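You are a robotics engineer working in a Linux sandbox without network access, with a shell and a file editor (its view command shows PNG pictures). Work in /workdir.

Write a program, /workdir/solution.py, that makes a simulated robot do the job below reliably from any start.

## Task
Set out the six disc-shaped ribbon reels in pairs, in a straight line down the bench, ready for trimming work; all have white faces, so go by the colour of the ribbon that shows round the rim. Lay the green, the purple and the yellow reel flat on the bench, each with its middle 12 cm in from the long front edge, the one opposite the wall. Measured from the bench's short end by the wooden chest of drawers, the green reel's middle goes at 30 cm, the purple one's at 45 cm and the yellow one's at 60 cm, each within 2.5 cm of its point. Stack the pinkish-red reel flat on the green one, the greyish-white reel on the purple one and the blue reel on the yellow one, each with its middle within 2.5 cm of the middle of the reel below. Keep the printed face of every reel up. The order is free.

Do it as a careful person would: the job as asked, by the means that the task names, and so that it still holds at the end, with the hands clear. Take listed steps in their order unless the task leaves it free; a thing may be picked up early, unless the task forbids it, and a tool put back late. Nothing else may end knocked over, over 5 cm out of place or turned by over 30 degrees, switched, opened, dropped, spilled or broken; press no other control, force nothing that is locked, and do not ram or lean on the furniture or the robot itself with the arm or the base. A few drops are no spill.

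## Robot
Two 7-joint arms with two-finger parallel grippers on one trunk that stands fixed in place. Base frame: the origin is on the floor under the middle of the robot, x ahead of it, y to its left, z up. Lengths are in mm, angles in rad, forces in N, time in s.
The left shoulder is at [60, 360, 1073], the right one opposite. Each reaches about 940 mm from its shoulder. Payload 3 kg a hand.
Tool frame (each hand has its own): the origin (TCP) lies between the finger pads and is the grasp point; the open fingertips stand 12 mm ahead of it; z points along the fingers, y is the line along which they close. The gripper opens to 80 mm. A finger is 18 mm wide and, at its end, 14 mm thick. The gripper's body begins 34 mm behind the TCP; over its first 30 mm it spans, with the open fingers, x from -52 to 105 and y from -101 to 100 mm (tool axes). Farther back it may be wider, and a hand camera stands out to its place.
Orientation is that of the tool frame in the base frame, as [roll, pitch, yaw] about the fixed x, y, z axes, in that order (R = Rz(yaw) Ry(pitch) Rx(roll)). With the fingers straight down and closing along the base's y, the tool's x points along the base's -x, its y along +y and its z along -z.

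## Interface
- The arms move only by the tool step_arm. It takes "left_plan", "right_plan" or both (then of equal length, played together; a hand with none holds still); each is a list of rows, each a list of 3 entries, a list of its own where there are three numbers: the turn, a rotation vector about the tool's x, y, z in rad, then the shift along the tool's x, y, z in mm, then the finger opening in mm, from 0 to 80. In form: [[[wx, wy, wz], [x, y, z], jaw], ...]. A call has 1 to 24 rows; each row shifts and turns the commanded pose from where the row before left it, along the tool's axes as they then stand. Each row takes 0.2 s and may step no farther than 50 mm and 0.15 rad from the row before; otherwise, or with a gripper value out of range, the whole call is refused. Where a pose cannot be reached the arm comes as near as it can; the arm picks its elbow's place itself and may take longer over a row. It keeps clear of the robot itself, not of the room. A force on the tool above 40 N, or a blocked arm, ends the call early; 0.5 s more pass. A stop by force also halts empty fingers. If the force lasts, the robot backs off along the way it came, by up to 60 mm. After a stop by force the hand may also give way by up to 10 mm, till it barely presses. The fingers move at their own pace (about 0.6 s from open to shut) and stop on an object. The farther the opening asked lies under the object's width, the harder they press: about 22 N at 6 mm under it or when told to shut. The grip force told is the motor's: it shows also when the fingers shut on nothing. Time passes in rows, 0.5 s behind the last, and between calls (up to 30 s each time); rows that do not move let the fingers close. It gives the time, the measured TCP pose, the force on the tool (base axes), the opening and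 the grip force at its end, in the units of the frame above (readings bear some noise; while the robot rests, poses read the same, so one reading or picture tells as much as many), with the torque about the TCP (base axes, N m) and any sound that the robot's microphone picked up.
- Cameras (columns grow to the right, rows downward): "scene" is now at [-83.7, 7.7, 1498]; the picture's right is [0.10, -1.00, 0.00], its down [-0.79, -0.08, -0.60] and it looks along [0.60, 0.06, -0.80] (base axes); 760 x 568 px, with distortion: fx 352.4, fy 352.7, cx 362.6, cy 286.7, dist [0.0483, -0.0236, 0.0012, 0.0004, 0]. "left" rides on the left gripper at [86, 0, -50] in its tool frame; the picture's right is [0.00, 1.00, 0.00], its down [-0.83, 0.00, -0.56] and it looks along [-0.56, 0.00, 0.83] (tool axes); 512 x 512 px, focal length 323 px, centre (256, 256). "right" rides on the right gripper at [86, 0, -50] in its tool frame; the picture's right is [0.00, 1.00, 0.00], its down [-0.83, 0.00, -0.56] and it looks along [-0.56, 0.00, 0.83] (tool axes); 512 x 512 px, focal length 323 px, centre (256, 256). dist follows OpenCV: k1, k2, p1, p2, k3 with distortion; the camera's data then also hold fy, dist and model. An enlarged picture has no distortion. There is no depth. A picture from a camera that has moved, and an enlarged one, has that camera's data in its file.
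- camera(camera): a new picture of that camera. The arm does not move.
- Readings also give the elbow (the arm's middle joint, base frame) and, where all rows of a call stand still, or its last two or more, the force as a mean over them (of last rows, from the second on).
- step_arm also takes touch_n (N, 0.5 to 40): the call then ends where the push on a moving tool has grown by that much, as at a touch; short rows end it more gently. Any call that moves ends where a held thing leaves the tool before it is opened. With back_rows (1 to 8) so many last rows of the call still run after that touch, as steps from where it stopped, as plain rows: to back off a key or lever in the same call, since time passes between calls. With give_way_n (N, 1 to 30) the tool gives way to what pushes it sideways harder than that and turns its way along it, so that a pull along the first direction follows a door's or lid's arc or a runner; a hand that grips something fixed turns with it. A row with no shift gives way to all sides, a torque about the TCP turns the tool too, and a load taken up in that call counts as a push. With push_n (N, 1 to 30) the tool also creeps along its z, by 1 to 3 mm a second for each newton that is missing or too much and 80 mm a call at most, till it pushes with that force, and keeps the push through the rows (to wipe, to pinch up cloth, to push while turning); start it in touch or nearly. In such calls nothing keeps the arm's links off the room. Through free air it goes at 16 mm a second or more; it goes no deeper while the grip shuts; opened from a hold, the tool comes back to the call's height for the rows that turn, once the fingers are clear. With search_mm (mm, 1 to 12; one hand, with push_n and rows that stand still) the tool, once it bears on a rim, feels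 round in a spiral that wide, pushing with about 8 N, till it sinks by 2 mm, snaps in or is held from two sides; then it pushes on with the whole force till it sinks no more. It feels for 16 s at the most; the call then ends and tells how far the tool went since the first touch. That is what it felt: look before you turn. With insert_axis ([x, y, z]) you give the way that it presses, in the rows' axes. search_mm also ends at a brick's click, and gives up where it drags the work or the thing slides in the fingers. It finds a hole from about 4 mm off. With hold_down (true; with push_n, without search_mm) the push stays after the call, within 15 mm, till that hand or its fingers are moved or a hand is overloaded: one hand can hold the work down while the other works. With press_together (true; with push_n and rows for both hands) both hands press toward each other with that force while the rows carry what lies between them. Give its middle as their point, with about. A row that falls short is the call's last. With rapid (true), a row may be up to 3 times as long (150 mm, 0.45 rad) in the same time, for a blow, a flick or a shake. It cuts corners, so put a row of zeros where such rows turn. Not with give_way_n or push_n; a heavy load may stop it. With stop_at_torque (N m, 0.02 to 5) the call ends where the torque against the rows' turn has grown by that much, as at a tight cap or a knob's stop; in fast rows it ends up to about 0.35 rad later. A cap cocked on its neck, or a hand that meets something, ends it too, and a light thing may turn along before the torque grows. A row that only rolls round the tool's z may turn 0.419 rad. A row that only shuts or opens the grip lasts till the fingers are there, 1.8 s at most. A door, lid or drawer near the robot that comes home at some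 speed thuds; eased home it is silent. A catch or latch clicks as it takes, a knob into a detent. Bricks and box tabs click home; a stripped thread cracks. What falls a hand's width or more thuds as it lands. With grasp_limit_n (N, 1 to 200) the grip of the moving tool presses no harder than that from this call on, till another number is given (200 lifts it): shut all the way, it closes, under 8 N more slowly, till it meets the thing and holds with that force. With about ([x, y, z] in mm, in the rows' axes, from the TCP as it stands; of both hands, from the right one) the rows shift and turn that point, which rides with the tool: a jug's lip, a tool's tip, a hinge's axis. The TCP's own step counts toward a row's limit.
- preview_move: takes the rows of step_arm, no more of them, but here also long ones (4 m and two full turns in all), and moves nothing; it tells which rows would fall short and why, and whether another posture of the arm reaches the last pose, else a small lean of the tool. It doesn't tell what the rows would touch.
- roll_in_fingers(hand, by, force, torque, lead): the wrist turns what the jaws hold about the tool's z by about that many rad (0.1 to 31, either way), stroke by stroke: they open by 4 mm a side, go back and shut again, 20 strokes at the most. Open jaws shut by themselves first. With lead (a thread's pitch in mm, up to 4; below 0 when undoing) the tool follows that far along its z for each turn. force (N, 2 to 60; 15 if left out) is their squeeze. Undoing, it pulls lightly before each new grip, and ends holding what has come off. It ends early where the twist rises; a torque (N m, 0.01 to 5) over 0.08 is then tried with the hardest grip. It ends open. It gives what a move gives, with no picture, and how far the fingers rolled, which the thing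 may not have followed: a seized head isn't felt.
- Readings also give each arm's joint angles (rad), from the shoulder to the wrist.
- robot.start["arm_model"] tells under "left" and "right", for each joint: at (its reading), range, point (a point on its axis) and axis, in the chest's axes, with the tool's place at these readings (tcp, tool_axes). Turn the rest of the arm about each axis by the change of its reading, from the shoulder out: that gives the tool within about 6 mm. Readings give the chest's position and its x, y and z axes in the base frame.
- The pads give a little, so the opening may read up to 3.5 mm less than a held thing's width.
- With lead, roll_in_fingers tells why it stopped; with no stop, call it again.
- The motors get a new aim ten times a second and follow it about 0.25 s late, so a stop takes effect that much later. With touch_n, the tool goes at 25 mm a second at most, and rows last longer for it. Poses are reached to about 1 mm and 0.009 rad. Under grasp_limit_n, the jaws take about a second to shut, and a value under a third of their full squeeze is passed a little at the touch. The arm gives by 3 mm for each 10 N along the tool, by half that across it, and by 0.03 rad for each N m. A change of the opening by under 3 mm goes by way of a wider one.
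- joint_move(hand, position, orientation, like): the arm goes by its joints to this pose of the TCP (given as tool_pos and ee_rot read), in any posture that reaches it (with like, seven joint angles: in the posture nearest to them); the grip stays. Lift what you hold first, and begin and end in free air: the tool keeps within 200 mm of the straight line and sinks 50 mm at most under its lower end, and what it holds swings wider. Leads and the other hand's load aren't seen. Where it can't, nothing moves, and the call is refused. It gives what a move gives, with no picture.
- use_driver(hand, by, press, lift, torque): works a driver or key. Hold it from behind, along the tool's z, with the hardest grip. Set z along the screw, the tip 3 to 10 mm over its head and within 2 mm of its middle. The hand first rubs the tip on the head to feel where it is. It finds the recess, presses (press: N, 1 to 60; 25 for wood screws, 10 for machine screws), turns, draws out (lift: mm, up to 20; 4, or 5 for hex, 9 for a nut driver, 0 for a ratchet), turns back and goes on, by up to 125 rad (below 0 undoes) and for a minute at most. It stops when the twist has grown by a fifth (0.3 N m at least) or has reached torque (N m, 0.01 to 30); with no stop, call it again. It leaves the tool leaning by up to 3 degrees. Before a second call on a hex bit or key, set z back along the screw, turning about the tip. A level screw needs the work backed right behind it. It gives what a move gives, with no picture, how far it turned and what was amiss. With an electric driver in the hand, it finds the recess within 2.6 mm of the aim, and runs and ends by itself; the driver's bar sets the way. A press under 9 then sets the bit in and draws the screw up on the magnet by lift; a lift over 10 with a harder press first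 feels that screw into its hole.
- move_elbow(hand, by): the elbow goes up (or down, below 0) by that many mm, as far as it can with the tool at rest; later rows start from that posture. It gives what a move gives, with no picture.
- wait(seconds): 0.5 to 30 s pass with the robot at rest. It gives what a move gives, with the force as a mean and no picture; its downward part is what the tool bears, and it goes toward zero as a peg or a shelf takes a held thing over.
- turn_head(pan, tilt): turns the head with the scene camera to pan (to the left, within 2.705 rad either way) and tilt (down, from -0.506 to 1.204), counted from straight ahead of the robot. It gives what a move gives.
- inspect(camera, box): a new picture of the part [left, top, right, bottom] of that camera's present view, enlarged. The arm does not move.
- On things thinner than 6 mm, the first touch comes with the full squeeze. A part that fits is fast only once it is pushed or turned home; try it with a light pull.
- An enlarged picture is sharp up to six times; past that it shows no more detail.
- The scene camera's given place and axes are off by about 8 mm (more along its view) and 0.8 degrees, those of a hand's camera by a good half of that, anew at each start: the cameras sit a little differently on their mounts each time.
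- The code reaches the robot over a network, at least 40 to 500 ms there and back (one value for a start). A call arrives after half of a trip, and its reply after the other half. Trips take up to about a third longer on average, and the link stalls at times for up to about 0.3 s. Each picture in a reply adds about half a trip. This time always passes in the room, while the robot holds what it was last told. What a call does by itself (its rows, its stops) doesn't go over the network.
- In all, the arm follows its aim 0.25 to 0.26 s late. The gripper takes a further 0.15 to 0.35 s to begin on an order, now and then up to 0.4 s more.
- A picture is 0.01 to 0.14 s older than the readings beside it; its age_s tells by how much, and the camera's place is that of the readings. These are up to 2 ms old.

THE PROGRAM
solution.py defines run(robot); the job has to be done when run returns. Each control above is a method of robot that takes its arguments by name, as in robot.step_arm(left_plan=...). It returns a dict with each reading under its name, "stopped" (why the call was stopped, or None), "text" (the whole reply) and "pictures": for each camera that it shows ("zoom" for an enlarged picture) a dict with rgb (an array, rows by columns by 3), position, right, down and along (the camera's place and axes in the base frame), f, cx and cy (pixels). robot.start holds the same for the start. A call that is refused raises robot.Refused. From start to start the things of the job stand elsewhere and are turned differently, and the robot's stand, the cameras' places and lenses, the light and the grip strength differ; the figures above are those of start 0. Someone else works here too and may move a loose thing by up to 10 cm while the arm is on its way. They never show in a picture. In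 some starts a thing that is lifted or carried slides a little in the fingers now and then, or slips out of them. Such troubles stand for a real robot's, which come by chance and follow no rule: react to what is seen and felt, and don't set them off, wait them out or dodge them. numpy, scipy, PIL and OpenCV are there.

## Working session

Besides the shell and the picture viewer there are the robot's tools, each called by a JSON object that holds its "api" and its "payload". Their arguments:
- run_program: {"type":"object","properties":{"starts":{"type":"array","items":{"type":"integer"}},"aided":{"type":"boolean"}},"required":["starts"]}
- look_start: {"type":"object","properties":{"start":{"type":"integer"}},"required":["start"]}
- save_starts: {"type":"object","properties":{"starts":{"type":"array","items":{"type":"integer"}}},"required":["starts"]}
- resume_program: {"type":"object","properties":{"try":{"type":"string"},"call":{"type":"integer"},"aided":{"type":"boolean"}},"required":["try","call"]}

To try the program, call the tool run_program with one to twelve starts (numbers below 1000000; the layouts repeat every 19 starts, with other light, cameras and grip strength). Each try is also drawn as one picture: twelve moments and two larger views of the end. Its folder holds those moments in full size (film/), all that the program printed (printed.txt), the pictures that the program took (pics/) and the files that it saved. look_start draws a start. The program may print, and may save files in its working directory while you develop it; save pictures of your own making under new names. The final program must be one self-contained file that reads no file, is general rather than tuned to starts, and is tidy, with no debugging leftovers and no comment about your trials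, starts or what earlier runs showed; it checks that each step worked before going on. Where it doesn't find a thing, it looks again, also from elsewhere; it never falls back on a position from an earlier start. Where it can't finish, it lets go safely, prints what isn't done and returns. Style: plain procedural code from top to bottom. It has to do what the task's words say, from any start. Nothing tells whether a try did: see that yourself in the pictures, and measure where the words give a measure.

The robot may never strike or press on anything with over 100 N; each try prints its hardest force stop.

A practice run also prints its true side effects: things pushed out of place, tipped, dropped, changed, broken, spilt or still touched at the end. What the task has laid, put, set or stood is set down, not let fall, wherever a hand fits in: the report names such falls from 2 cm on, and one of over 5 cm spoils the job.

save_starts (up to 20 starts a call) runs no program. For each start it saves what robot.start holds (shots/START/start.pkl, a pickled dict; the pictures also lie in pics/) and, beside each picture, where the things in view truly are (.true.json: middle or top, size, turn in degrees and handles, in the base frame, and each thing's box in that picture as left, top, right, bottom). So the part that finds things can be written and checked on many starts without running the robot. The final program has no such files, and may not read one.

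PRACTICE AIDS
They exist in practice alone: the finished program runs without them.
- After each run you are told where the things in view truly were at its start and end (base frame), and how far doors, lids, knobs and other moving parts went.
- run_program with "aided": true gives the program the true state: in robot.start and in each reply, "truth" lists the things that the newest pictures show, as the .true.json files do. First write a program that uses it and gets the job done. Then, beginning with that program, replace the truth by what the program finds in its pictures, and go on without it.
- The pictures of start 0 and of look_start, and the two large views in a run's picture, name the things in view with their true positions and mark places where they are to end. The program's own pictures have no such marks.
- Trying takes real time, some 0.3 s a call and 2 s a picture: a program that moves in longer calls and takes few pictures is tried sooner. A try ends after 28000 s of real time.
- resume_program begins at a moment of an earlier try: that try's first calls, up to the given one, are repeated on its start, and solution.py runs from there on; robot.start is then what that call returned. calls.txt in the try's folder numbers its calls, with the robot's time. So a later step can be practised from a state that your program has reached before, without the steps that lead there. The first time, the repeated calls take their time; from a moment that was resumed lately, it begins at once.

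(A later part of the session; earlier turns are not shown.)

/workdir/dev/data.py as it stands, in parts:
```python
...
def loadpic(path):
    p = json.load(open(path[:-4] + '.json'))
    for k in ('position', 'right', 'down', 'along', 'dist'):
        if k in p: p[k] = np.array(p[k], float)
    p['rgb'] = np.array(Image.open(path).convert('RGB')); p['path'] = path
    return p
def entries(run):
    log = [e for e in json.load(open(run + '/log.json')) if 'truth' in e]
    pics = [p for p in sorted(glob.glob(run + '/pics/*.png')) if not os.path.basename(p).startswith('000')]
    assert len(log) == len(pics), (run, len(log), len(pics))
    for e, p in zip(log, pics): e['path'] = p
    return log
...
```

```bash
cd /workdir; cat dev/collect.py; cat dev/data.py; cat dev/t2.py
```

```text
import json
from types import SimpleNamespace
import numpy as np
from scipy.spatial.transform import Rotation

SIDE = {"left": 1, "right": -1}
UP = np.array([0., 0, 1])
def shoulder(hand): return np.array([60., 360 * SIDE[hand], 1073])
def bearing(hand, p):
    d = np.asarray(p)[:2] - shoulder(hand)[:2]; return np.arctan2(d[1], d[0])
def tool_axes(yaw, pitch):
    return Rotation.from_euler("ZY", [yaw, -pitch]).as_matrix() @ np.diag([-1., 1, -1])
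def measured(w, hand):
    return np.array(w.reply[hand + "_tool_pos"], float), Rotation.from_euler("xyz", w.reply[hand + "_ee_rot"]).as_matrix()
def yaw_of(hand, p, R):
    mid = bearing(hand, p) - SIDE[hand] * np.pi / 4
    return mid + (np.arctan2(-R[0, 1], R[1, 1]) - mid + np.pi) % (2 * np.pi) - np.pi
def move(w, hand, pos, yaw, pitch, jaw=80, step=45, settle=0, **opt):
    p0, R0 = w.aim[hand]; pos = np.array(pos, float)
    yaw0 = yaw_of(hand, p0, R0)
    tilt0 = Rotation.from_euler("z", -yaw0).as_matrix() @ R0
    tw = Rotation.from_matrix(tilt0.T @ tool_axes(0, pitch)).as_rotvec()
    n = max(np.linalg.norm(pos - p0) / step, (abs(yaw - yaw0) + np.linalg.norm(tw)) / 0.14)
    sh = np.r_[0.5, np.ones(int(np.ceil(n))), 0.4] if n > 1 else np.ones(1)
    rows = []; p, R = p0, R0
    for t in np.cumsum(sh) / sh.sum():
        q = p0 + t * (pos - p0)
        Q = Rotation.from_euler("z", yaw0 + t * (yaw - yaw0)).as_matrix() @ tilt0 @ Rotation.from_rotvec(t * tw).as_matrix()
        rows.append([Rotation.from_matrix(R.T @ Q).as_rotvec().tolist(), (R.T @ (q - p)).tolist(), jaw]); p, R = q, Q
    rows += [[[0, 0, 0], [0, 0, 0], jaw]] * settle
    for i in range(0, len(rows), 24):
        w.reply = w.robot.step_arm(**{hand + "_plan": rows[i:i + 24]}, **opt)
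        if w.reply["stopped"]:
            w.aim[hand] = measured(w, hand); return w.reply["stopped"]
    w.aim[hand] = (p, R)
    e = measured(w, hand)[0] - p
    if np.linalg.norm(e) > 4: w.log.append(dict(tag='err', e=e.tolist(), p=p.tolist(), hand=hand, text=w.reply['text']))
def slack(hand, p, R):
    P = p - 207 * R[:, 2] - shoulder(hand); a = P @ R[:, 2]
    return 719 - np.hypot(np.linalg.norm(P - a * R[:, 2]) - 88, a)
def project(pic, P):
    d = P - pic['position']; z = d @ pic['along']
    return np.stack([d @ pic['right'] / z * pic['f'] + pic['cx'], d @ pic['down'] / z * pic['f'] + pic['cy']], -1)
def things(r): return r['truth']['things'] if isinstance(r['truth'], dict) else r['truth']
def keep(w, tag, r):
    w.log.append(dict(tag=tag, t=w.reply['t'], truth=[t for t in things(r) if t['name'] in ('ribbon reel', 'bench front strip')]))
    return [np.array(t['centre']) for t in things(r) if t['name'] == 'ribbon reel']
def park(w, hand):
    p, R = w.aim[hand]
    if p[2] < 940:
        b = bearing(hand, p); yaw = yaw_of(hand, p, R)
        move(w, hand, [p[0] - 80 * np.cos(b), p[1] - 80 * np.sin(b), 960], yaw, np.arcsin(R[:2, 2] @ [np.cos(yaw), np.sin(yaw)]))
    move(w, hand, [380, 600 * SIDE[hand], 1020], 0, 0)
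def survey(w):
    out = []
    for y0, y1 in ((-620, -10), (-110, 500)):
        P = np.array([[x, y, 780.] for x in (490, 1000) for y in (y0, y1)]); uv = project(w.scene, P)
        r = w.robot.inspect(camera='scene', box=[int(v) for v in (*uv.min(0), *uv.max(0))])
        for c in keep(w, 'zoom', r):
            if all(np.linalg.norm(c - o) > 5 for o in out): out.append(c)
    return out
def carry(w, c, dest):
    best = None
    for hand in SIDE:
        for lean in (0, 10, 15, 20, 25, 30, 35, 40):
            flip = lean > 15
            pitch = np.radians(-lean if flip else lean)
            y0, y1 = (bearing(hand, p) - flip * SIDE[hand] * np.pi for p in (c, dest))
            s = min(slack(hand, c + 7 * UP, tool_axes(y0, pitch)), slack(hand, dest + 7 * UP, tool_axes(y1, pitch)))
            cost = lean + 3 * max(0, 25 - s)
            if s > 5 and (best is None or cost < best[0]): best = (cost, hand, y0, y1, pitch, s)
    cost, hand, y0, y1, pitch, s = best
    R = tool_axes(y0, pitch); b = bearing(hand, c); out = np.array([np.cos(b), np.sin(b), 0])
    move(w, hand, c + 7 * UP - 60 * R[:, 2] - 90 * out + 90 * UP, y0, pitch)
    for i in range(3):
        move(w, hand, c + 7 * UP - 60 * R[:, 2], y0, pitch, step=30, settle=2)
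        seen = keep(w, 'look_' + hand, w.robot.camera(camera=hand))
        n = min(seen, key=lambda s: np.linalg.norm(s - c)); d = np.linalg.norm(n - c); c = n
        if d < 10: break
        w.log.append(dict(tag='moved', d=d, b=n.tolist()))
    g = c + 7 * UP
    move(w, hand, g + 24 * UP, y0, pitch, step=15, settle=1)
    seen = keep(w, 'near_' + hand, w.robot.camera(camera=hand))
    n = min(seen, key=lambda s: np.linalg.norm(s - c))
    if np.linalg.norm(n - c) > 3:
        w.log.append(dict(tag='moved', a=c.tolist(), b=n.tolist()))
        move(w, hand, c + 7 * UP - 60 * R[:, 2], y0, pitch); return carry(w, n, dest)
    e = measured(w, hand)[0] - w.aim[hand][0]
    st = move(w, hand, g - 0.7 * e, y0, pitch, touch_n=4)
    e2 = measured(w, hand)[0] - g
    move(w, hand, w.aim[hand][0], y0, pitch, jaw=0)
    wd = w.reply[hand + '_gripper_width']
    st2 = move(w, hand, [g[0], g[1], 828], y0, pitch, jaw=0, step=15)
    st2 = st2 or move(w, hand, [dest[0], dest[1], 828], y1, pitch, jaw=0, step=25)
    st3 = None if st2 else move(w, hand, dest + 2 * UP, y1, pitch, jaw=0, touch_n=3)
    w.log.append(dict(tag='carry', hand=hand, pitch=round(np.degrees(pitch)), slack=round(s), e=e.round(1).tolist(), e2=e2.round(1).tolist(), st=st, wd=wd, st2=st2, st3=bool(st3), z=w.reply[hand + '_tool_pos'][2], q=w.reply[hand + '_joint angles']))
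    p, R = w.aim[hand]; yaw = yaw_of(hand, p, R)
    move(w, hand, p, yaw, pitch)
    move(w, hand, p + 45 * UP, yaw, pitch, step=15)
    park(w, hand)
def run(robot):
    w = SimpleNamespace(robot=robot, reply=robot.start, log=[])
    w.aim = {h: measured(w, h) for h in SIDE}
    strip = [t for t in things(robot.start) if 'strip' in t['name']][0]['top']
    try:
        for h in SIDE: park(w, h)
        robot.turn_head(pan=0, tilt=0.72)
        r = robot.camera(camera='scene'); keep(w, 'scene', r); w.scene = r['pictures']['scene']
        reels = survey(w)
        for hand in SIDE:
            c = min(reels, key=lambda c: np.linalg.norm(c - shoulder(hand))) + 9 * UP
            for dy, pitch, rel in ((0, 0, (-90, 0, 220)), (0.9, 0, (0, 0, 120)), (-0.9, 0, (0, 0, 120)), (0, 0, (-30, 80, 130)), (0, 0, (-30, -80, 130)), (0, 0.3, (20, 0, 90))):
                yaw = bearing(hand, c) + dy
                move(w, hand, c - tool_axes(yaw, pitch) @ rel, yaw, pitch, settle=2)
                keep(w, 'cal_' + hand, robot.camera(camera=hand))
            park(w, hand)
        reels = sorted(survey(w), key=lambda c: c[1])
        if reels[0][0] > reels[1][0]: reels[:2] = reels[1::-1]
        four = sorted(reels[2:], key=lambda c: c[0])
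        order = reels[:2] + sorted(four[:2], key=lambda c: c[1]) + sorted(four[2:], key=lambda c: c[1])
        for i, c in enumerate(order):
            dest = np.array([strip[0] - 10, strip[1] - 600 + 150 * (i // 2), 789 + 18 * (i % 2)])
            for k in range(3):
                carry(w, c, dest)
                now = survey(w)
                if min(np.linalg.norm(n - dest) for n in now) < 8: break
                rest = order[i + 1:] + [np.array([strip[0] - 10, strip[1] - 600 + 150 * (j // 2), 789 + 18 * (j % 2)]) for j in range(i)]
                c = max(now, key=lambda n: min(np.linalg.norm(n - o) for o in rest))
        rng = np.random.default_rng(int(abs(robot.start['left_tool_pos'][0]) * 10))
        for j in range(3):
            c = np.array([strip[0] - 10, strip[1] - 600 + 150 * j, 807]); a = rng.uniform(0, 6.28); d = rng.uniform(*((15, 34), (39, 50), (50, 66))[j])
            if j == 1: a = rng.uniform(1.2, 5.0)
            carry(w, c, c + [d * np.cos(a), d * np.sin(a), 0])
        for c in survey(w):
            if c[2] > 791 and c[2] < 807:
                hand = 'left' if c[1] > 0 else 'right'; b = bearing(hand, c)
                move(w, hand, c + 80 * UP, b, 0, settle=2); keep(w, 'lean_' + hand, robot.camera(camera=hand)); park(w, hand)
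    finally:
        json.dump(w.log, open('log.json', 'w'))
import json, glob, os, numpy as np
from PIL import Image
def loadpic(path):
    p = json.load(open(path[:-4] + '.json'))
    for k in ('position', 'right', 'down', 'along', 'dist'):
        if k in p: p[k] = np.array(p[k], float)
    p['rgb'] = np.array(Image.open(path).convert('RGB')); p['path'] = path
    return p
def entries(run):
    log = [e for e in json.load(open(run + '/log.json')) if 'truth' in e]
    pics = [p for p in sorted(glob.glob(run + '/pics/*.png')) if not os.path.basename(p).startswith('000')]
    assert len(log) == len(pics), (run, len(log), len(pics))
    for e, p in zip(log, pics): e['path'] = p
    return log
RUNS = sorted(glob.glob('/workdir/runs/00[45]_start*'))
from data import *; from vis import *
import time, sys, pickle
from multiprocessing import Pool
cv2.setNumThreads(1)
def one(r):
    txt=''; res={}
    L=entries(r); allp=[]
    for hand in ('left','right'):
        faces=[];owners=[];places=[];T=[];cnt=[]
        t0=time.time()
        for e in L:
            if e['tag']!='cal_'+hand: continue
            v=make_view(loadpic(e['path']),np.zeros(7))
            T+=[np.array(t['centre'])+9*UP for t in e['truth'] if 'tilt' in t]
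            mid=on_plane(v,np.array([256.,256]),np.array([0,0,798.]))
            F=flat_faces(v,mid,(230,230),25); cnt.append(len(F))
            for f in F:
                if f['support']<0.8: continue
                c=on_plane(v,project(v,f['centre']),798*UP)
                d=[np.linalg.norm(c-p) for p in places]
                if not d or min(d)>35: places.append(c); owners.append(len(places)-1)
                else: owners.append(int(np.argmin(d)))
                faces.append(f)
        t1=time.time()
        fix,pl,err=adjust_camera(faces,owners,np.array(places),50)
        txt+=f"{r[-8:]} {hand} {cnt} fix {fix[:3].round(1)} {np.degrees(fix[3:6]).round(2)} {fix[6]:.2f} err {err.max():.2f} z {pl[0,2]:.1f} t {t1-t0:.0f} {time.time()-t1:.0f} "+' '.join(f"{owners.count(i)}:{(p-min(T,key=lambda t:np.linalg.norm(t-p)))[:2].round(1)}" for i,p in enumerate(pl))+'\n'
        res[hand]=fix; allp+=[p for i,p in enumerate(pl) if owners.count(i)>=2]
    allp=np.array(allp); allp[:,2]=allp[:,2].mean()
    faces=[]
    for e in [e for e in L if e['tag']=='zoom'][2:4]:
        v=make_view(loadpic(e['path']),np.zeros(7))
        faces+=flat_faces(v,on_plane(v,np.array([380.,284]),800*UP),(280,380),40)
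    F=[];O=[]
    for f in faces:
        d=np.linalg.norm(allp-on_plane(f['view'],project(f['view'],f['centre']),allp[0]),axis=1)
        if d.min()<50: F.append(f);O.append(d.argmin())
    fix,pl,err=adjust_camera(F,O,allp,0.7)
    txt+=f"   scene {len(faces)} {len(F)} fix {fix[:3].round(1)} {np.degrees(fix[3:6]).round(2)} {fix[6]:.2f} err {err.round(2)}"
    res['scene']=fix; res['top']=allp[0,2]
    print(txt,flush=True); return r,res
if __name__=='__main__':
    pickle.dump(dict(Pool(2).map(one,RUNS,1)),open('/tmp/cal.pkl','wb'))
```

```bash
cd /workdir; cat dev/t3.py; ls shots/20 shots/20/pics; ls runs; ls /tmp/*.pkl; cat shots/20/pics/*scene.true.json | head -c 3000
```

```text
from data import *; from vis import *
import time, sys, pickle
from multiprocessing import Pool
cv2.setNumThreads(1)
CAL=pickle.load(open('/tmp/cal.pkl','rb'))
def one(r):
    out=[];cal=CAL[r]
    for e in entries(r):
        if e['tag']=='scene' or e['tag'].startswith('cal'): continue
        cam='scene' if e['tag']=='zoom' else e['tag'].split('_')[1]
        v=make_view(loadpic(e['path']),cal[cam])
        T=[(np.array(t['centre'])+9*UP,t['tilt']) for t in e['truth'] if 'tilt' in t]
        if cam=='scene': F=flat_faces(v,on_plane(v,np.array([380.,284]),807*UP),(280,380),20)
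        else: F=flat_faces(v,on_plane(v,np.array([256.,300]),807*UP),(110,110),14)
        vis=[t for t in T if in_picture(v,project(v,t[0]+36*spokes(UP))).all() and not any(0<np.linalg.norm((t[0]-o[0])[:2])<72 and o[0][2]>t[0][2] for o in T)]
        if cam!='scene': vis=[t for t in vis if abs(project(v,t[0])[0]-256)<60 and project(v,t[0])[1]>150][:1] 
        for f in F:
            t=min(T,key=lambda t:np.linalg.norm(t[0]-f['centre']))
            out.append(dict(run=r,tag=e['tag'],path=e['path'],c=f['centre'],t=t[0],tilt=t[1],sup=f['support'],s=f['score'],tone=ribbon_tone(f,[o for o in F if o is not f]),under=ribbon_tone(f,[o for o in F if o is not f],1)))
        for t in vis:
            if not any(np.linalg.norm(t[0]-f['centre'])<15 for f in F) and t[1]==0: print('MISS',e['tag'],e['path'][14:],t)
    return out
if __name__=='__main__':
    pickle.dump(sum(Pool(2).map(one,RUNS,1),[]),open('/tmp/t3.pkl','wb'))
shots/20:
pics
start.pkl

shots/20/pics:
000_left.json
000_left.png
000_left.true.json
000_right.json
000_right.png
000_right.true.json
000_scene.json
000_scene.png
000_scene.true.json
002_start0
003_start0
003_start1
004_start1
004_start2
004_start7
005_start12
005_start16
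005_start3
005_start5
005_start8
005_start9
/tmp/cal.pkl
/tmp/t1.pkl
/tmp/t3.pkl
{"time_s": 0.0, "things": [{"name": "ribbon reel", "centre": [707.0, -269.0, 789.0], "size": [72.0, 72.0, 18.0], "yaw": -150.0, "tilt": 0, "foot_top_z": [780.0, 798.0], "box": [463, 260, 488, 280]}, {"name": "bench front strip", "top": [770.0, 400.0, 780.0], "size": [1700.0, 240.0], "yaw": -90.0}, {"name": "ribbon reel", "centre": [720.0, 230.0, 789.0], "size": [72.0, 72.0, 18.0], "yaw": -90.0, "tilt": 0, "foot_top_z": [780.0, 798.0], "box": [313, 250, 335, 268]}, {"name": "ribbon reel", "centre": [860.0, 200.0, 789.0], "size": [72.0, 72.0, 18.0], "yaw": -90.0, "tilt": 0, "foot_top_z": [780.0, 798.0], "box": [328, 226, 349, 242]}, {"name": "ribbon reel", "centre": [860.0, 20.0, 789.0], "size": [72.0, 72.0, 18.0], "yaw": -90.0, "tilt": 0, "foot_top_z": [780.0, 798.0], "box": [377, 228, 398, 245]}, {"name": "ribbon reel", "centre": [745.0, 354.0, 789.0], "size": [72.0, 72.0, 18.0], "yaw": -81.0, "tilt": 0, "foot_top_z": [780.0, 798.0], "box": [278, 244, 300, 261]}, {"name": "ribbon reel", "centre": [882.0, 314.0, 789.0], "size": [72.0, 72.0, 18.0], "yaw": -94.0, "tilt": 0, "foot_top_z": [780.0, 798.0], "box": [299, 225, 319, 237]}, {"name": "iron heat dial", "centre": [955.0, -300.0, 865.0], "handles": [[955.0, -300.0, 866.0]], "moves": "turns", "axis": [0.0, 0.0, -1.0], "pivot": [955.0, -300.0, 860.0], "now": 0.0, "shut_open": [0.0, 270.0]}, {"name": "iron", "centre": [955.0, -285.0, 862.0], "size": [280.0, 115.0, 151.0], "yaw": -90.0, "tilt": 0, "foot_top_z": [786.0, 937.0], "handles": [[955.0, -295.0, 915.0]], "box": [432, 216, 438, 225]}, {"name": "silicone iron rest", "centre": [955.0, -276.0, 783.0], "size": [268.0, 120.0, 6.0], "yaw": -90.0, "tilt": 0, "foot_top_z": [780.0, 786.0], "box":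 [430, 214, 508, 238]}]}
```

View /workdir/start0/pics/000_scene.png

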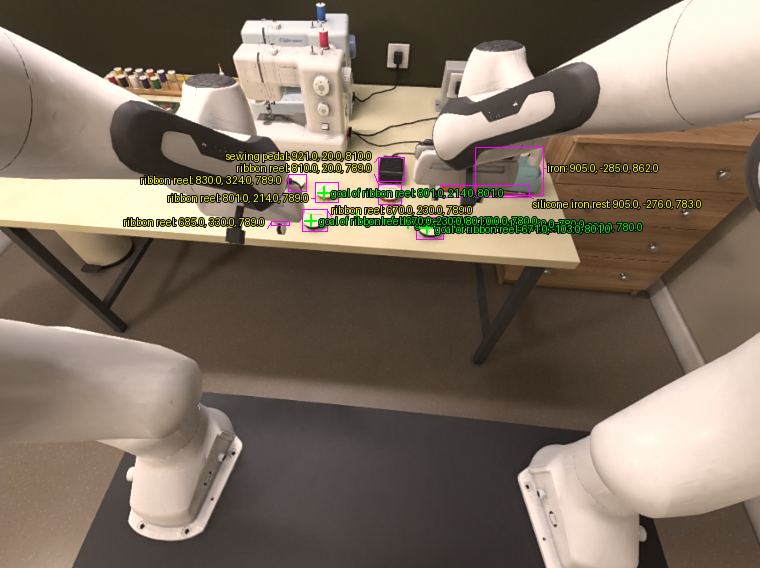

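```bash
cd /workdir/dev; cat > q1.py <<'E'
import numpy as np, cv2, json, glob, pickle
from data import loadpic
rows=[]
for n in range(79):
    out=[n]
    for cam in ('scene','left','right'):
        p=loadpic(f'/workdir/shots/{n}/pics/000_{cam}.png'); rgb=p['rgb'].astype(np.float32)
        sat=(rgb.min(2)>250).mean(); p90=np.percentile(rgb.mean(2),90)
        br=rgb.reshape(-1,3)[rgb.mean(2).ravel()>=np.percentile(rgb.mean(2),70)].mean(0)
        g=rgb.mean(2); noise=np.median(np.abs(g-cv2.medianBlur(g,3))[g<245]+1e-3)
        res=g-cv2.GaussianBlur(g,(0,0),1.0); noise=1.48*np.median(np.abs(res[g<245]))
        out+= [sat,p90,np.log(br[0]/br[2]),noise]
    rows.append(out)
R=np.array(rows)
np.set_printoptions(linewidth=200,precision=2,suppress=True)
for k,cam in enumerate(('scene','left','right')):
    for j,name in enumerate(('sat','p90','warm','noise')):
        c=R[:,1+4*k+j]; o=np.argsort(c)
        print(cam,name,'low',[(int(i),round(float(c[i]),2)) for i in o[:4]],'med',round(float(np.median(c)),2),'high',[(int(i),round(float(c[i]),2)) for i in o[-6:]])
E
OMP_NUM_THREADS=1 python3 q1.py; ls ../runs/004_start2/pics | head -20
```

```text
scene sat low [(5, 0.0), (8, 0.0), (13, 0.0), (22, 0.0)] med 0.01 high [(56, 0.05), (11, 0.05), (46, 0.05), (31, 0.07), (2, 0.15), (50, 0.28)]
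scene p90 low [(13, 180.33), (5, 181.67), (40, 186.33), (44, 188.0)] med 222.33 high [(62, 240.0), (65, 242.67), (56, 243.67), (31, 250.0), (2, 254.33), (50, 255.0)]
scene warm low [(44, -0.2), (22, -0.08), (50, 0.0), (65, 0.01)] med 0.07 high [(52, 0.13), (29, 0.13), (71, 0.13), (64, 0.14), (28, 0.17), (0, 0.18)]
scene noise low [(32, 0.73), (53, 0.75), (47, 0.77), (49, 0.77)] med 0.84 high [(30, 0.95), (63, 0.96), (78, 0.99), (31, 1.09), (2, 1.15), (50, 1.72)]
left sat low [(3, 0.0), (2, 0.0), (15, 0.0), (8, 0.0)] med 0.0 high [(58, 0.01), (43, 0.02), (57, 0.03), (9, 0.09), (44, 0.13), (47, 0.25)]
left p90 low [(16, 171.67), (42, 179.67), (24, 186.0), (69, 186.67)] med 214.67 high [(65, 247.0), (57, 249.0), (43, 250.0), (9, 253.0), (44, 254.0), (47, 255.0)]
left warm low [(1, -0.2), (47, 0.01), (76, 0.04), (58, 0.04)] med 0.13 high [(63, 0.18), (27, 0.19), (30, 0.2), (71, 0.22), (64, 0.24), (69, 0.27)]
left noise low [(24, 0.71), (64, 0.71), (53, 0.73), (66, 0.73)] med 0.84 high [(6, 0.96), (44, 0.96), (47, 1.0), (65, 1.02), (58, 1.03), (9, 1.13)]
right sat low [(0, 0.0), (2, 0.0), (3, 0.0), (4, 0.0)] med 0.0 high [(20, 0.0), (11, 0.0), (49, 0.0), (29, 0.0), (57, 0.0), (45, 0.0)]
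right p90 low [(59, 144.0), (63, 145.33), (30, 150.0), (51, 156.33)] med 197.33 high [(60, 229.0), (48, 229.0), (75, 230.33), (57, 236.67), (45, 237.33), (29, 242.67)]
right warm low [(54, 0.01), (72, 0.02), (2, 0.04), (44, 0.06)] med 0.15 high [(63, 0.22), (14, 0.22), (27, 0.23), (52, 0.24), (26, 0.28), (34, 0.28)]
right noise low [(5, 0.69), (41, 0.71), (3, 0.72), (53, 0.72)] med 0.82 high [(30, 0.97), (75, 0.98), (10, 0.98), (11, 1.07), (74, 1.23), (54, 1.24)]
000_left.json
000_left.png
000_right.json
000_right.png
000_scene.json
000_scene.png
005_scene.json
005_scene.png
006_zoom.json
006_zoom.png
007_zoom.json
007_zoom.png
009_left.json
009_left.png
012_left.json
012_left.png
014_left.json
014_left.png
017_left.json
017_left.png
```

```bash
cd /workdir/dev; python3 - <<'E'
from PIL import Image
ims=[Image.open(f'/workdir/shots/{n}/pics/000_{c}.png').convert('RGB') for n,c in ((50,'scene'),(44,'scene'),(47,'left'),(44,'left'),(59,'right'))]
W=Image.new('RGB',(1536,1080))
W.paste(ims[0],(0,0));W.paste(ims[1],(768,0))
for i in range(3): W.paste(ims[2+i],(512*i,568))
W.save('/tmp/v.png')
E
```

```text
(no output)
```

View /tmp/v.png

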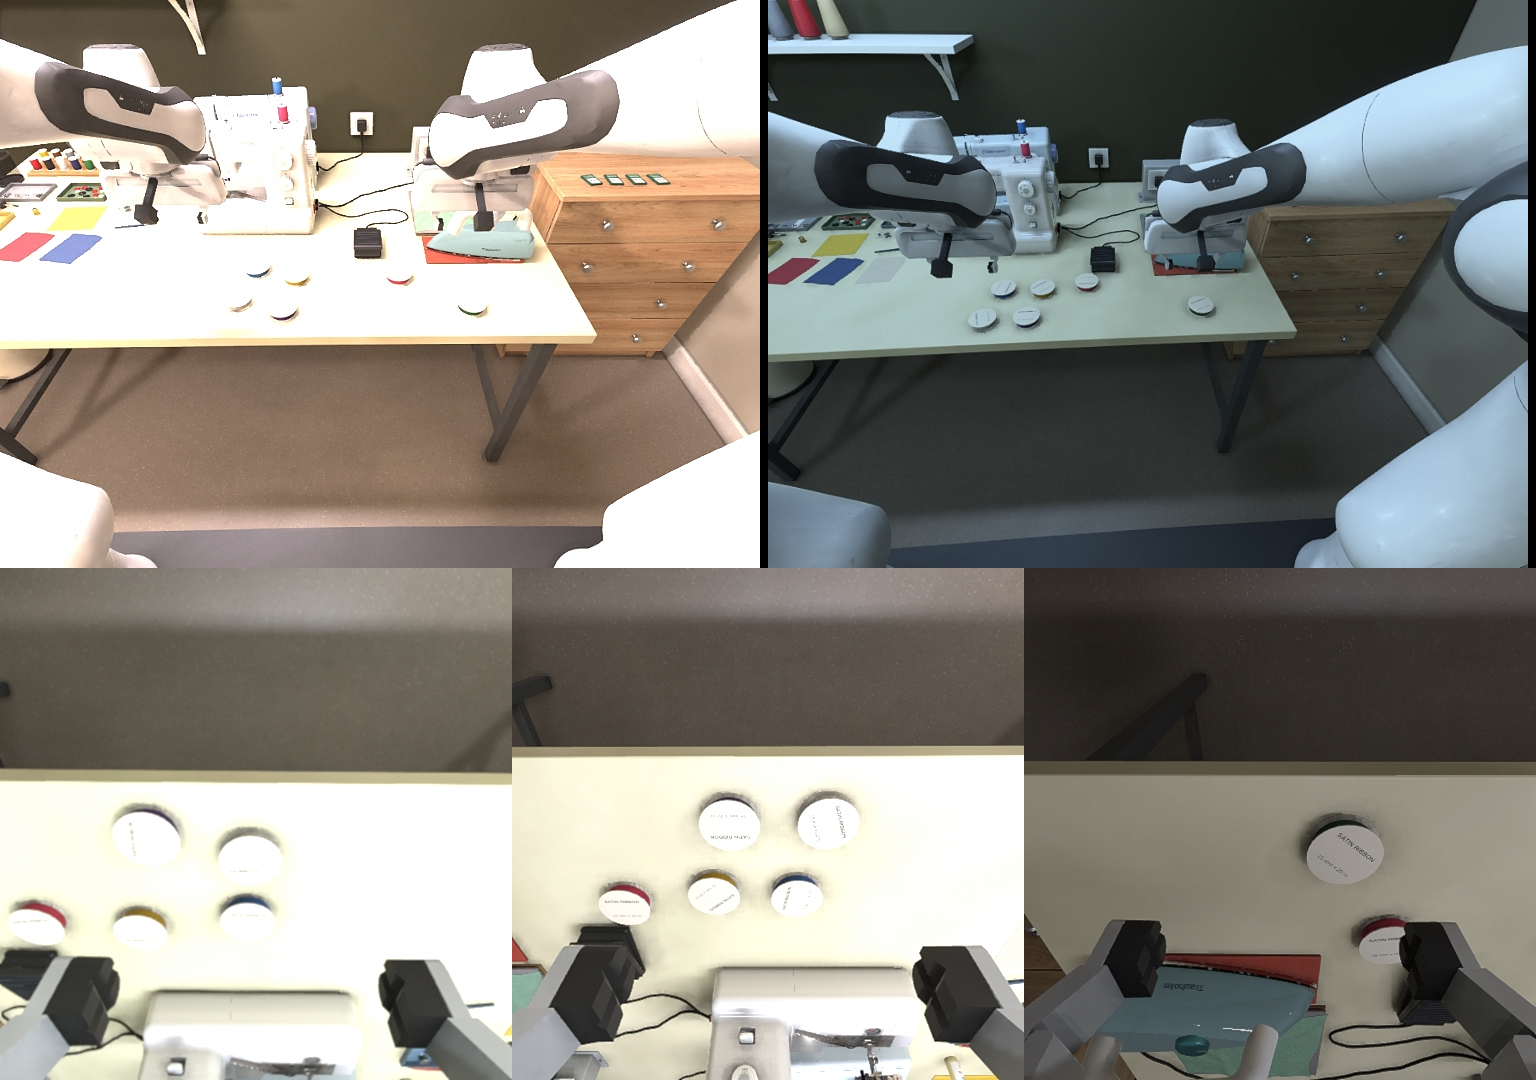

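{"api": "run_program", "payload": {"starts": [50,47,44,59,31], "aided": true}}

```text
start 50: the program ran to its end; ended at 333 s after 190 calls; force stops 0; side effects: none; picture: runs/009_start50/film.png
truly, at the start (base frame, mm): ribbon reel middle [632.0, -279.0, 789.0], turned -142.0 degrees; bench front strip top [670.0, 350.0, 780.0], turned -90.0 degrees; ribbon reel middle [620.0, 180.0, 789.0], turned -90.0 degrees; ribbon reel middle [741.0, 161.0, 789.0], turned -87.0 degrees; ribbon reel middle [743.0, -109.0, 789.0], turned 90.0 degrees; ribbon reel middle [655.0, 295.0, 789.0], turned -53.0 degrees; ribbon reel middle [774.0, 269.0, 789.0], turned 81.0 degrees; front machine stitch dial middle [946.0, 192.0, 1010.0], turned to 0.0 degrees (shut 0.0, open 180.0); iron heat dial middle [855.0, -350.0, 865.0], turned to 0.0 degrees (shut 0.0, open 270.0); front machine stitch length dial middle [946.0, 192.0, 944.0], turned to 40.0 degrees (shut 0.0, open 120.0); front machine tension dial middle [1008.0, 338.0, 1073.0], turned to 80.0 degrees (shut 0.0, open 200.0); front machine reverse lever middle [945.0, 192.0, 890.0], slid to -0.0 (shut 0.0, open 13.0); iron middle [855.0, -335.0, 862.0], turned -90.0 degrees; front machine bobbin winder middle [1006.0, 222.0, 1076.0], slid to 0.0 (shut 0.0, open 10.0); silicone iron rest middle [855.0, -326.0, 783.0], turned -90.0 degrees; sewing pedal middle [871.0, -30.0, 810.0], turned to -0.0 degrees (shut 0.0, open 10.0)
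truly, at the end (base frame, mm): ribbon reel middle [661.0, -251.0, 789.0], turned -128.0 degrees; bench front strip top [670.0, 350.0, 780.0], turned -90.0 degrees; ribbon reel middle [661.0, -101.0, 789.0], turned -110.0 degrees; ribbon reel middle [662.0, 49.0, 789.0], turned -98.0 degrees; ribbon reel middle [686.0, -255.0, 808.0], turned 80.0 degrees; ribbon reel middle [639.0, -147.0, 802.0], turned -85.0 degrees; ribbon reel middle [621.0, -1.0, 799.0], turned 56.0 degrees
truly, parts that move: front machine stitch dial turns from 0 (shut) to 180 (open) degrees: 0 at the start, 0 to 0 on the way, 0 at the end; iron heat dial turns from 0 (shut) to 270 (open) degrees: 0 at the start, 0 to 0 on the way, 0 at the end; front machine stitch length dial turns from 0 (shut) to 120 (open) degrees: 40 at the start, 40 to 40 on the way, 40 at the end; front machine tension dial turns from 0 (shut) to 200 (open) degrees: 80 at the start, 80 to 80 on the way, 80 at the end; front machine reverse lever slides from 0 (shut) to 13 (open) mm: -0 at the start, -0 to -0 on the way, -0 at the end; front machine bobbin winder slides from 0 (shut) to 10 (open) mm: 0 at the start, 0 to 0 on the way, 0 at the end; sewing pedal turns from 0 (shut) to 10 (open) degrees: -0 at the start, -0 to -0 on the way, -0 at the end; front machine power switch turns from 0 (shut) to 24 (open) degrees: -0 at the start, -0 to -0 on the way, -0 at the end

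start 47: the program ran to its end; ended at 441 s after 266 calls; force stops 0; side effects: none; picture: runs/009_start47/film.png
truly, at the start (base frame, mm): ribbon reel middle [661.0, -85.0, 789.0], turned -10.0 degrees; bench front strip top [720.0, 400.0, 780.0], turned -90.0 degrees; ribbon reel middle [651.0, 237.0, 789.0], turned 174.0 degrees; ribbon reel middle [810.0, 200.0, 789.0], turned -90.0 degrees; ribbon reel middle [800.0, 62.0, 789.0], turned 96.0 degrees; ribbon reel middle [680.0, 350.0, 789.0], turned -90.0 degrees; ribbon reel middle [785.0, 346.0, 789.0], turned 90.0 degrees; iron heat dial middle [905.0, -300.0, 865.0], turned to 0.0 degrees (shut 0.0, open 270.0); sewing pedal middle [921.0, 20.0, 810.0], turned to -0.0 degrees (shut 0.0, open 10.0); iron middle [905.0, -285.0, 862.0], turned -90.0 degrees; silicone iron rest middle [905.0, -276.0, 783.0], turned -90.0 degrees; foot control middle [930.0, 20.0, 791.0], turned -90.0 degrees
truly, at the end (base frame, mm): ribbon reel middle [711.0, -200.0, 789.0], turned -20.0 degrees; bench front strip top [720.0, 400.0, 780.0], turned -90.0 degrees; ribbon reel middle [665.0, -69.0, 789.0], turned 154.0 degrees; ribbon reel middle [740.0, 108.0, 789.0], turned -141.0 degrees; ribbon reel middle [727.0, -193.0, 808.0], turned 78.0 degrees; ribbon reel middle [686.0, 52.0, 789.0], turned -98.0 degrees; ribbon reel middle [726.0, 157.0, 802.0], turned 72.0 degrees
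truly, parts that move: iron heat dial turns from 0 (shut) to 270 (open) degrees: 0 at the start, 0 to 0 on the way, 0 at the end; sewing pedal turns from 0 (shut) to 10 (open) degrees: -0 at the start, -0 to -0 on the way, -0 at the end; front machine stitch dial turns from 0 (shut) to 180 (open) degrees: 0 at the start, 0 to 0 on the way, 0 at the end; front machine stitch length dial turns from 0 (shut) to 120 (open) degrees: 40 at the start, 40 to 40 on the way, 40 at the end; front machine reverse lever slides from 0 (shut) to 13 (open) mm: -0 at the start, -0 to -0 on the way, -0 at the end; front machine power switch turns from 0 (shut) to 24 (open) degrees: -0 at the start, -0 to -0 on the way, -0 at the end; front machine handwheel turns from 0 (shut) to 360 (open) degrees: -0 at the start, -0 to -0 on the way, -0 at the end; tweezers leg turns from 0 (shut) to 3 (open) degrees: -0 at the start, -0 to -0 on the way, -0 at the end

start 44: the program ran to its end; ended at 337 s after 186 calls; force stops 0; side effects: none; picture: runs/009_start44/film.png
truly, at the start (base frame, mm): ribbon reel middle [689.0, -256.0, 789.0], turned -66.0 degrees; bench front strip top [720.0, 400.0, 780.0], turned -90.0 degrees; ribbon reel middle [670.0, 230.0, 789.0], turned -90.0 degrees; ribbon reel middle [789.0, 200.0, 789.0], turned -48.0 degrees; ribbon reel middle [812.0, 70.0, 789.0], turned 90.0 degrees; ribbon reel middle [668.0, 346.0, 789.0], turned 17.0 degrees; ribbon reel middle [794.0, 315.0, 789.0], turned 171.0 degrees; iron heat dial middle [905.0, -300.0, 865.0], turned to 0.0 degrees (shut 0.0, open 270.0); iron middle [905.0, -285.0, 862.0], turned -90.0 degrees
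truly, at the end (base frame, mm): ribbon reel middle [711.0, -200.0, 789.0], turned -62.0 degrees; bench front strip top [720.0, 400.0, 780.0], turned -90.0 degrees; ribbon reel middle [711.0, -49.0, 789.0], turned -110.0 degrees; ribbon reel middle [712.0, 101.0, 789.0], turned -57.0 degrees; ribbon reel middle [690.0, -181.0, 808.0], turned 73.0 degrees; ribbon reel middle [712.0, -1.0, 803.0], turned -11.0 degrees; ribbon reel middle [658.0, 97.0, 801.0], turned 149.0 degrees
truly, parts that move: iron heat dial turns from 0 (shut) to 270 (open) degrees: 0 at the start, 0 to 0 on the way, 0 at the end; front machine stitch dial turns from 0 (shut) to 180 (open) degrees: 0 at the start, 0 to 0 on the way, 0 at the end; front machine stitch length dial turns from 0 (shut) to 120 (open) degrees: 40 at the start, 40 to 40 on the way, 40 at the end; front machine reverse lever slides from 0 (shut) to 13 (open) mm: -0 at the start, -0 to -0 on the way, -0 at the end; tweezers leg turns from 0 (shut) to 3 (open) degrees: -0 at the start, -0 to -0 on the way, -0 at the end; front machine bobbin cover slides from 0 (shut) to 32 (open) mm: 0 at the start, 0 to 0 on the way, 0 at the end; sewing pedal turns from 0 (shut) to 10 (open) degrees: -0 at the start, -0 to -0 on the way, -0 at the end; front machine power switch turns from 0 (shut) to 24 (open) degrees: -0 at the start, -0 to -0 on the way, -0 at the end

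start 59: the program ran to its end; ended at 300 s after 186 calls; force stops 0; side effects: none; picture: runs/009_start59/film.png
truly, at the start (base frame, mm): ribbon reel middle [665.0, -84.0, 789.0], turned 49.0 degrees; bench front strip top [720.0, 450.0, 780.0], turned -90.0 degrees; ribbon reel middle [670.0, 280.0, 789.0], turned -90.0 degrees; ribbon reel middle [789.0, 234.0, 789.0], turned 177.0 degrees; ribbon reel middle [803.0, -16.0, 789.0], turned 98.0 degrees; ribbon reel middle [702.0, 407.0, 789.0], turned 79.0 degrees; ribbon reel middle [810.0, 380.0, 789.0], turned -90.0 degrees; iron heat dial middle [905.0, -250.0, 865.0], turned to 0.0 degrees (shut 0.0, open 270.0); iron middle [905.0, -235.0, 862.0], turned -90.0 degrees; silicone iron rest middle [905.0, -226.0, 783.0], turned -90.0 degrees
truly, at the end (base frame, mm): ribbon reel middle [712.0, -148.0, 789.0], turned 43.0 degrees; bench front strip top [720.0, 450.0, 780.0], turned -90.0 degrees; ribbon reel middle [712.0, 1.0, 789.0], turned -111.0 degrees; ribbon reel middle [711.0, 151.0, 789.0], turned 169.0 degrees; ribbon reel middle [731.0, -124.0, 808.0], turned 93.0 degrees; ribbon reel middle [678.0, -36.0, 802.0], turned 43.0 degrees; ribbon reel middle [746.0, 196.0, 801.0], turned -104.0 degrees
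truly, parts that move: iron heat dial turns from 0 (shut) to 270 (open) degrees: 0 at the start, 0 to 0 on the way, 0 at the end; front machine stitch dial turns from 0 (shut) to 180 (open) degrees: 0 at the start, 0 to 0 on the way, 0 at the end; front machine stitch length dial turns from 0 (shut) to 120 (open) degrees: 40 at the start, 40 to 40 on the way, 40 at the end; front machine reverse lever slides from 0 (shut) to 13 (open) mm: -0 at the start, -0 to -0 on the way, -0 at the end; sewing pedal turns from 0 (shut) to 10 (open) degrees: -0 at the start, -0 to -0 on the way, -0 at the end; front machine power switch turns from 0 (shut) to 24 (open) degrees: -0 at the start, -0 to -0 on the way, -0 at the end; front machine handwheel turns from 0 (shut) to 360 (open) degrees: -0 at the start, -0 to -0 on the way, -0 at the end; tweezers leg turns from 0 (shut) to 3 (open) degrees: -0 at the start, -0 to -0 on the way, -0 at the end

start 31: the program ran to its end; ended at 306 s after 180 calls; force stops 0; side effects: none; picture: runs/009_start31/film.png
truly, at the start (base frame, mm): ribbon reel middle [632.0, -279.0, 789.0], turned -142.0 degrees; bench front strip top [670.0, 350.0, 780.0], turned -90.0 degrees; ribbon reel middle [620.0, 180.0, 789.0], turned -90.0 degrees; ribbon reel middle [741.0, 161.0, 789.0], turned -87.0 degrees; ribbon reel middle [743.0, -109.0, 789.0], turned 90.0 degrees; ribbon reel middle [655.0, 295.0, 789.0], turned -53.0 degrees; ribbon reel middle [774.0, 269.0, 789.0], turned 81.0 degrees; iron heat dial middle [855.0, -350.0, 865.0], turned to 0.0 degrees (shut 0.0, open 270.0); iron middle [855.0, -335.0, 862.0], turned -90.0 degrees; front machine stitch dial middle [946.0, 192.0, 1010.0], turned to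 0.0 degrees (shut 0.0, open 180.0); silicone iron rest middle [855.0, -326.0, 783.0], turned -90.0 degrees; front machine stitch length dial middle [946.0, 192.0, 944.0], turned to 40.0 degrees (shut 0.0, open 120.0); front machine reverse lever middle [945.0, 192.0, 890.0], slid to -0.0 (shut 0.0, open 13.0); sewing pedal middle [871.0, -30.0, 810.0], turned to -0.0 degrees (shut 0.0, open 10.0); front machine bobbin winder middle [1006.0, 222.0, 1076.0], slid to 0.0 (shut 0.0, open 10.0); foot control middle [880.0, -30.0, 791.0], turned -90.0 degrees
truly, at the end (base frame, mm): ribbon reel middle [660.0, -249.0, 789.0], turned -140.0 degrees; bench front strip top [670.0, 350.0, 780.0], turned -90.0 degrees; ribbon reel middle [660.0, -102.0, 789.0], turned -110.0 degrees; ribbon reel middle [660.0, 50.0, 789.0], turned -98.0 degrees; ribbon reel middle [685.0, -259.0, 808.0], turned 80.0 degrees; ribbon reel middle [637.0, -53.0, 801.0], turned -84.0 degrees; ribbon reel middle [658.0, -3.0, 813.0], turned 55.0 degrees
truly, parts that move: iron heat dial turns from 0 (shut) to 270 (open) degrees: 0 at the start, 0 to 0 on the way, 0 at the end; front machine stitch dial turns from 0 (shut) to 180 (open) degrees: 0 at the start, 0 to 0 on the way, 0 at the end; front machine stitch length dial turns from 0 (shut) to 120 (open) degrees: 40 at the start, 40 to 40 on the way, 40 at the end; front machine reverse lever slides from 0 (shut) to 13 (open) mm: -0 at the start, -0 to -0 on the way, -0 at the end; sewing pedal turns from 0 (shut) to 10 (open) degrees: -0 at the start, -0 to -0 on the way, -0 at the end; front machine bobbin winder slides from 0 (shut) to 10 (open) mm: 0 at the start, 0 to 0 on the way, 0 at the end; front machine power switch turns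 from 0 (shut) to 24 (open) degrees: -0 at the start, -0 to -0 on the way, -0 at the end; front machine handwheel turns from 0 (shut) to 360 (open) degrees: -0 at the start, -0 to -0 on the way, -0 at the end
```

```bash
cd /workdir/dev; sed -i "s#runs/00\[45\]_start\*#runs/00[459]_start*#" data.py; python3 - <<'E'
from data import *
L=entries('/workdir/runs/009_start50'); z=[e['path'] for e in L if e['tag']=='zoom']
ims=[Image.open(p).convert('RGB') for p in (z[1],z[0],z[-1],z[-2])]
print([i.size for i in ims])
W=Image.new('RGB',(1540,1140))
for i,im in enumerate(ims): W.paste(im,(770*(i%2),570*(i//2)))
W.save('/tmp/v.png')
E
```

```text
[(760, 568), (760, 568), (760, 568), (760, 568)]
```

View /tmp/v.png

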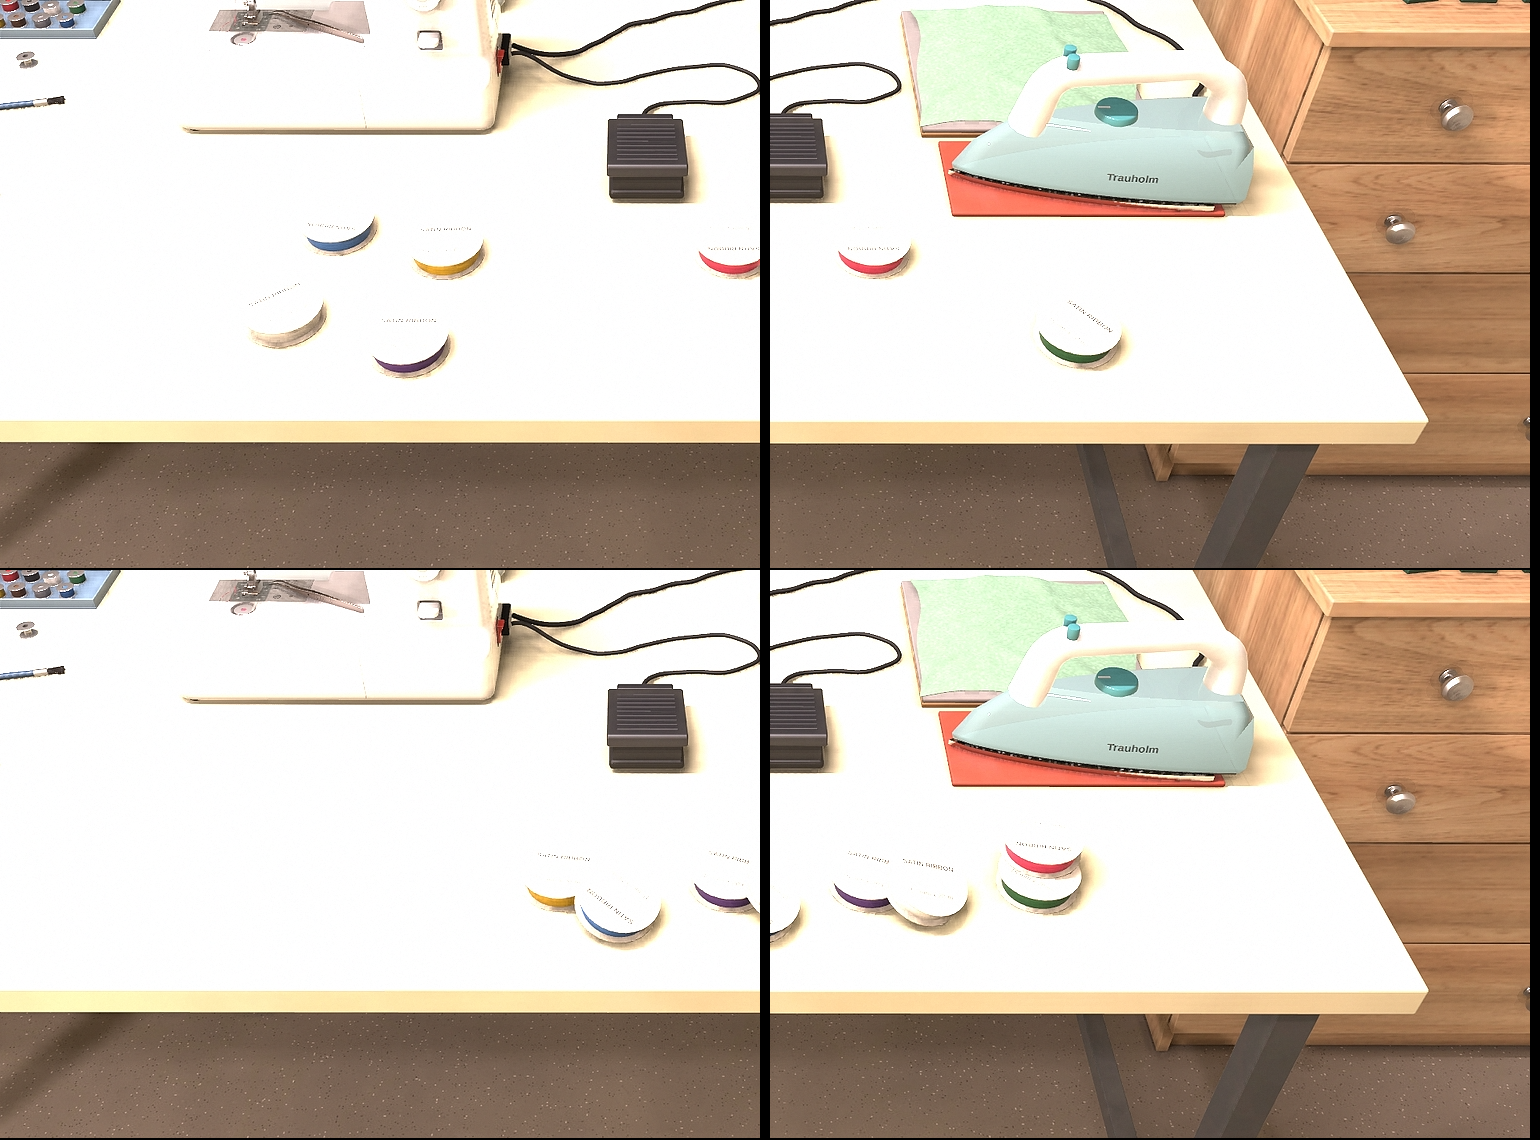

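```bash
cd /workdir/dev; python3 - <<'E'
from data import *
L=entries('/workdir/runs/009_start47'); z=[e for e in L if e['tag'].endswith('left')]
print([e['tag'] for e in z])
W=Image.new('RGB',(1536,1152))
for i,e in enumerate(z[:12]): W.paste(Image.open(e['path']).convert('RGB').resize((384,384)),(384*(i%4),384*(i//4)))
W.save('/tmp/v.png')
E
```

```text
['cal_left', 'cal_left', 'cal_left', 'cal_left', 'cal_left', 'cal_left', 'look_left', 'near_left', 'look_left', 'near_left', 'look_left', 'near_left', 'look_left', 'near_left', 'look_left', 'near_left', 'look_left', 'near_left', 'look_left', 'near_left', 'look_left', 'near_left', 'look_left', 'near_left', 'look_left', 'near_left', 'look_left', 'near_left', 'look_left', 'look_left', 'near_left', 'look_left', 'near_left', 'lean_left']
```

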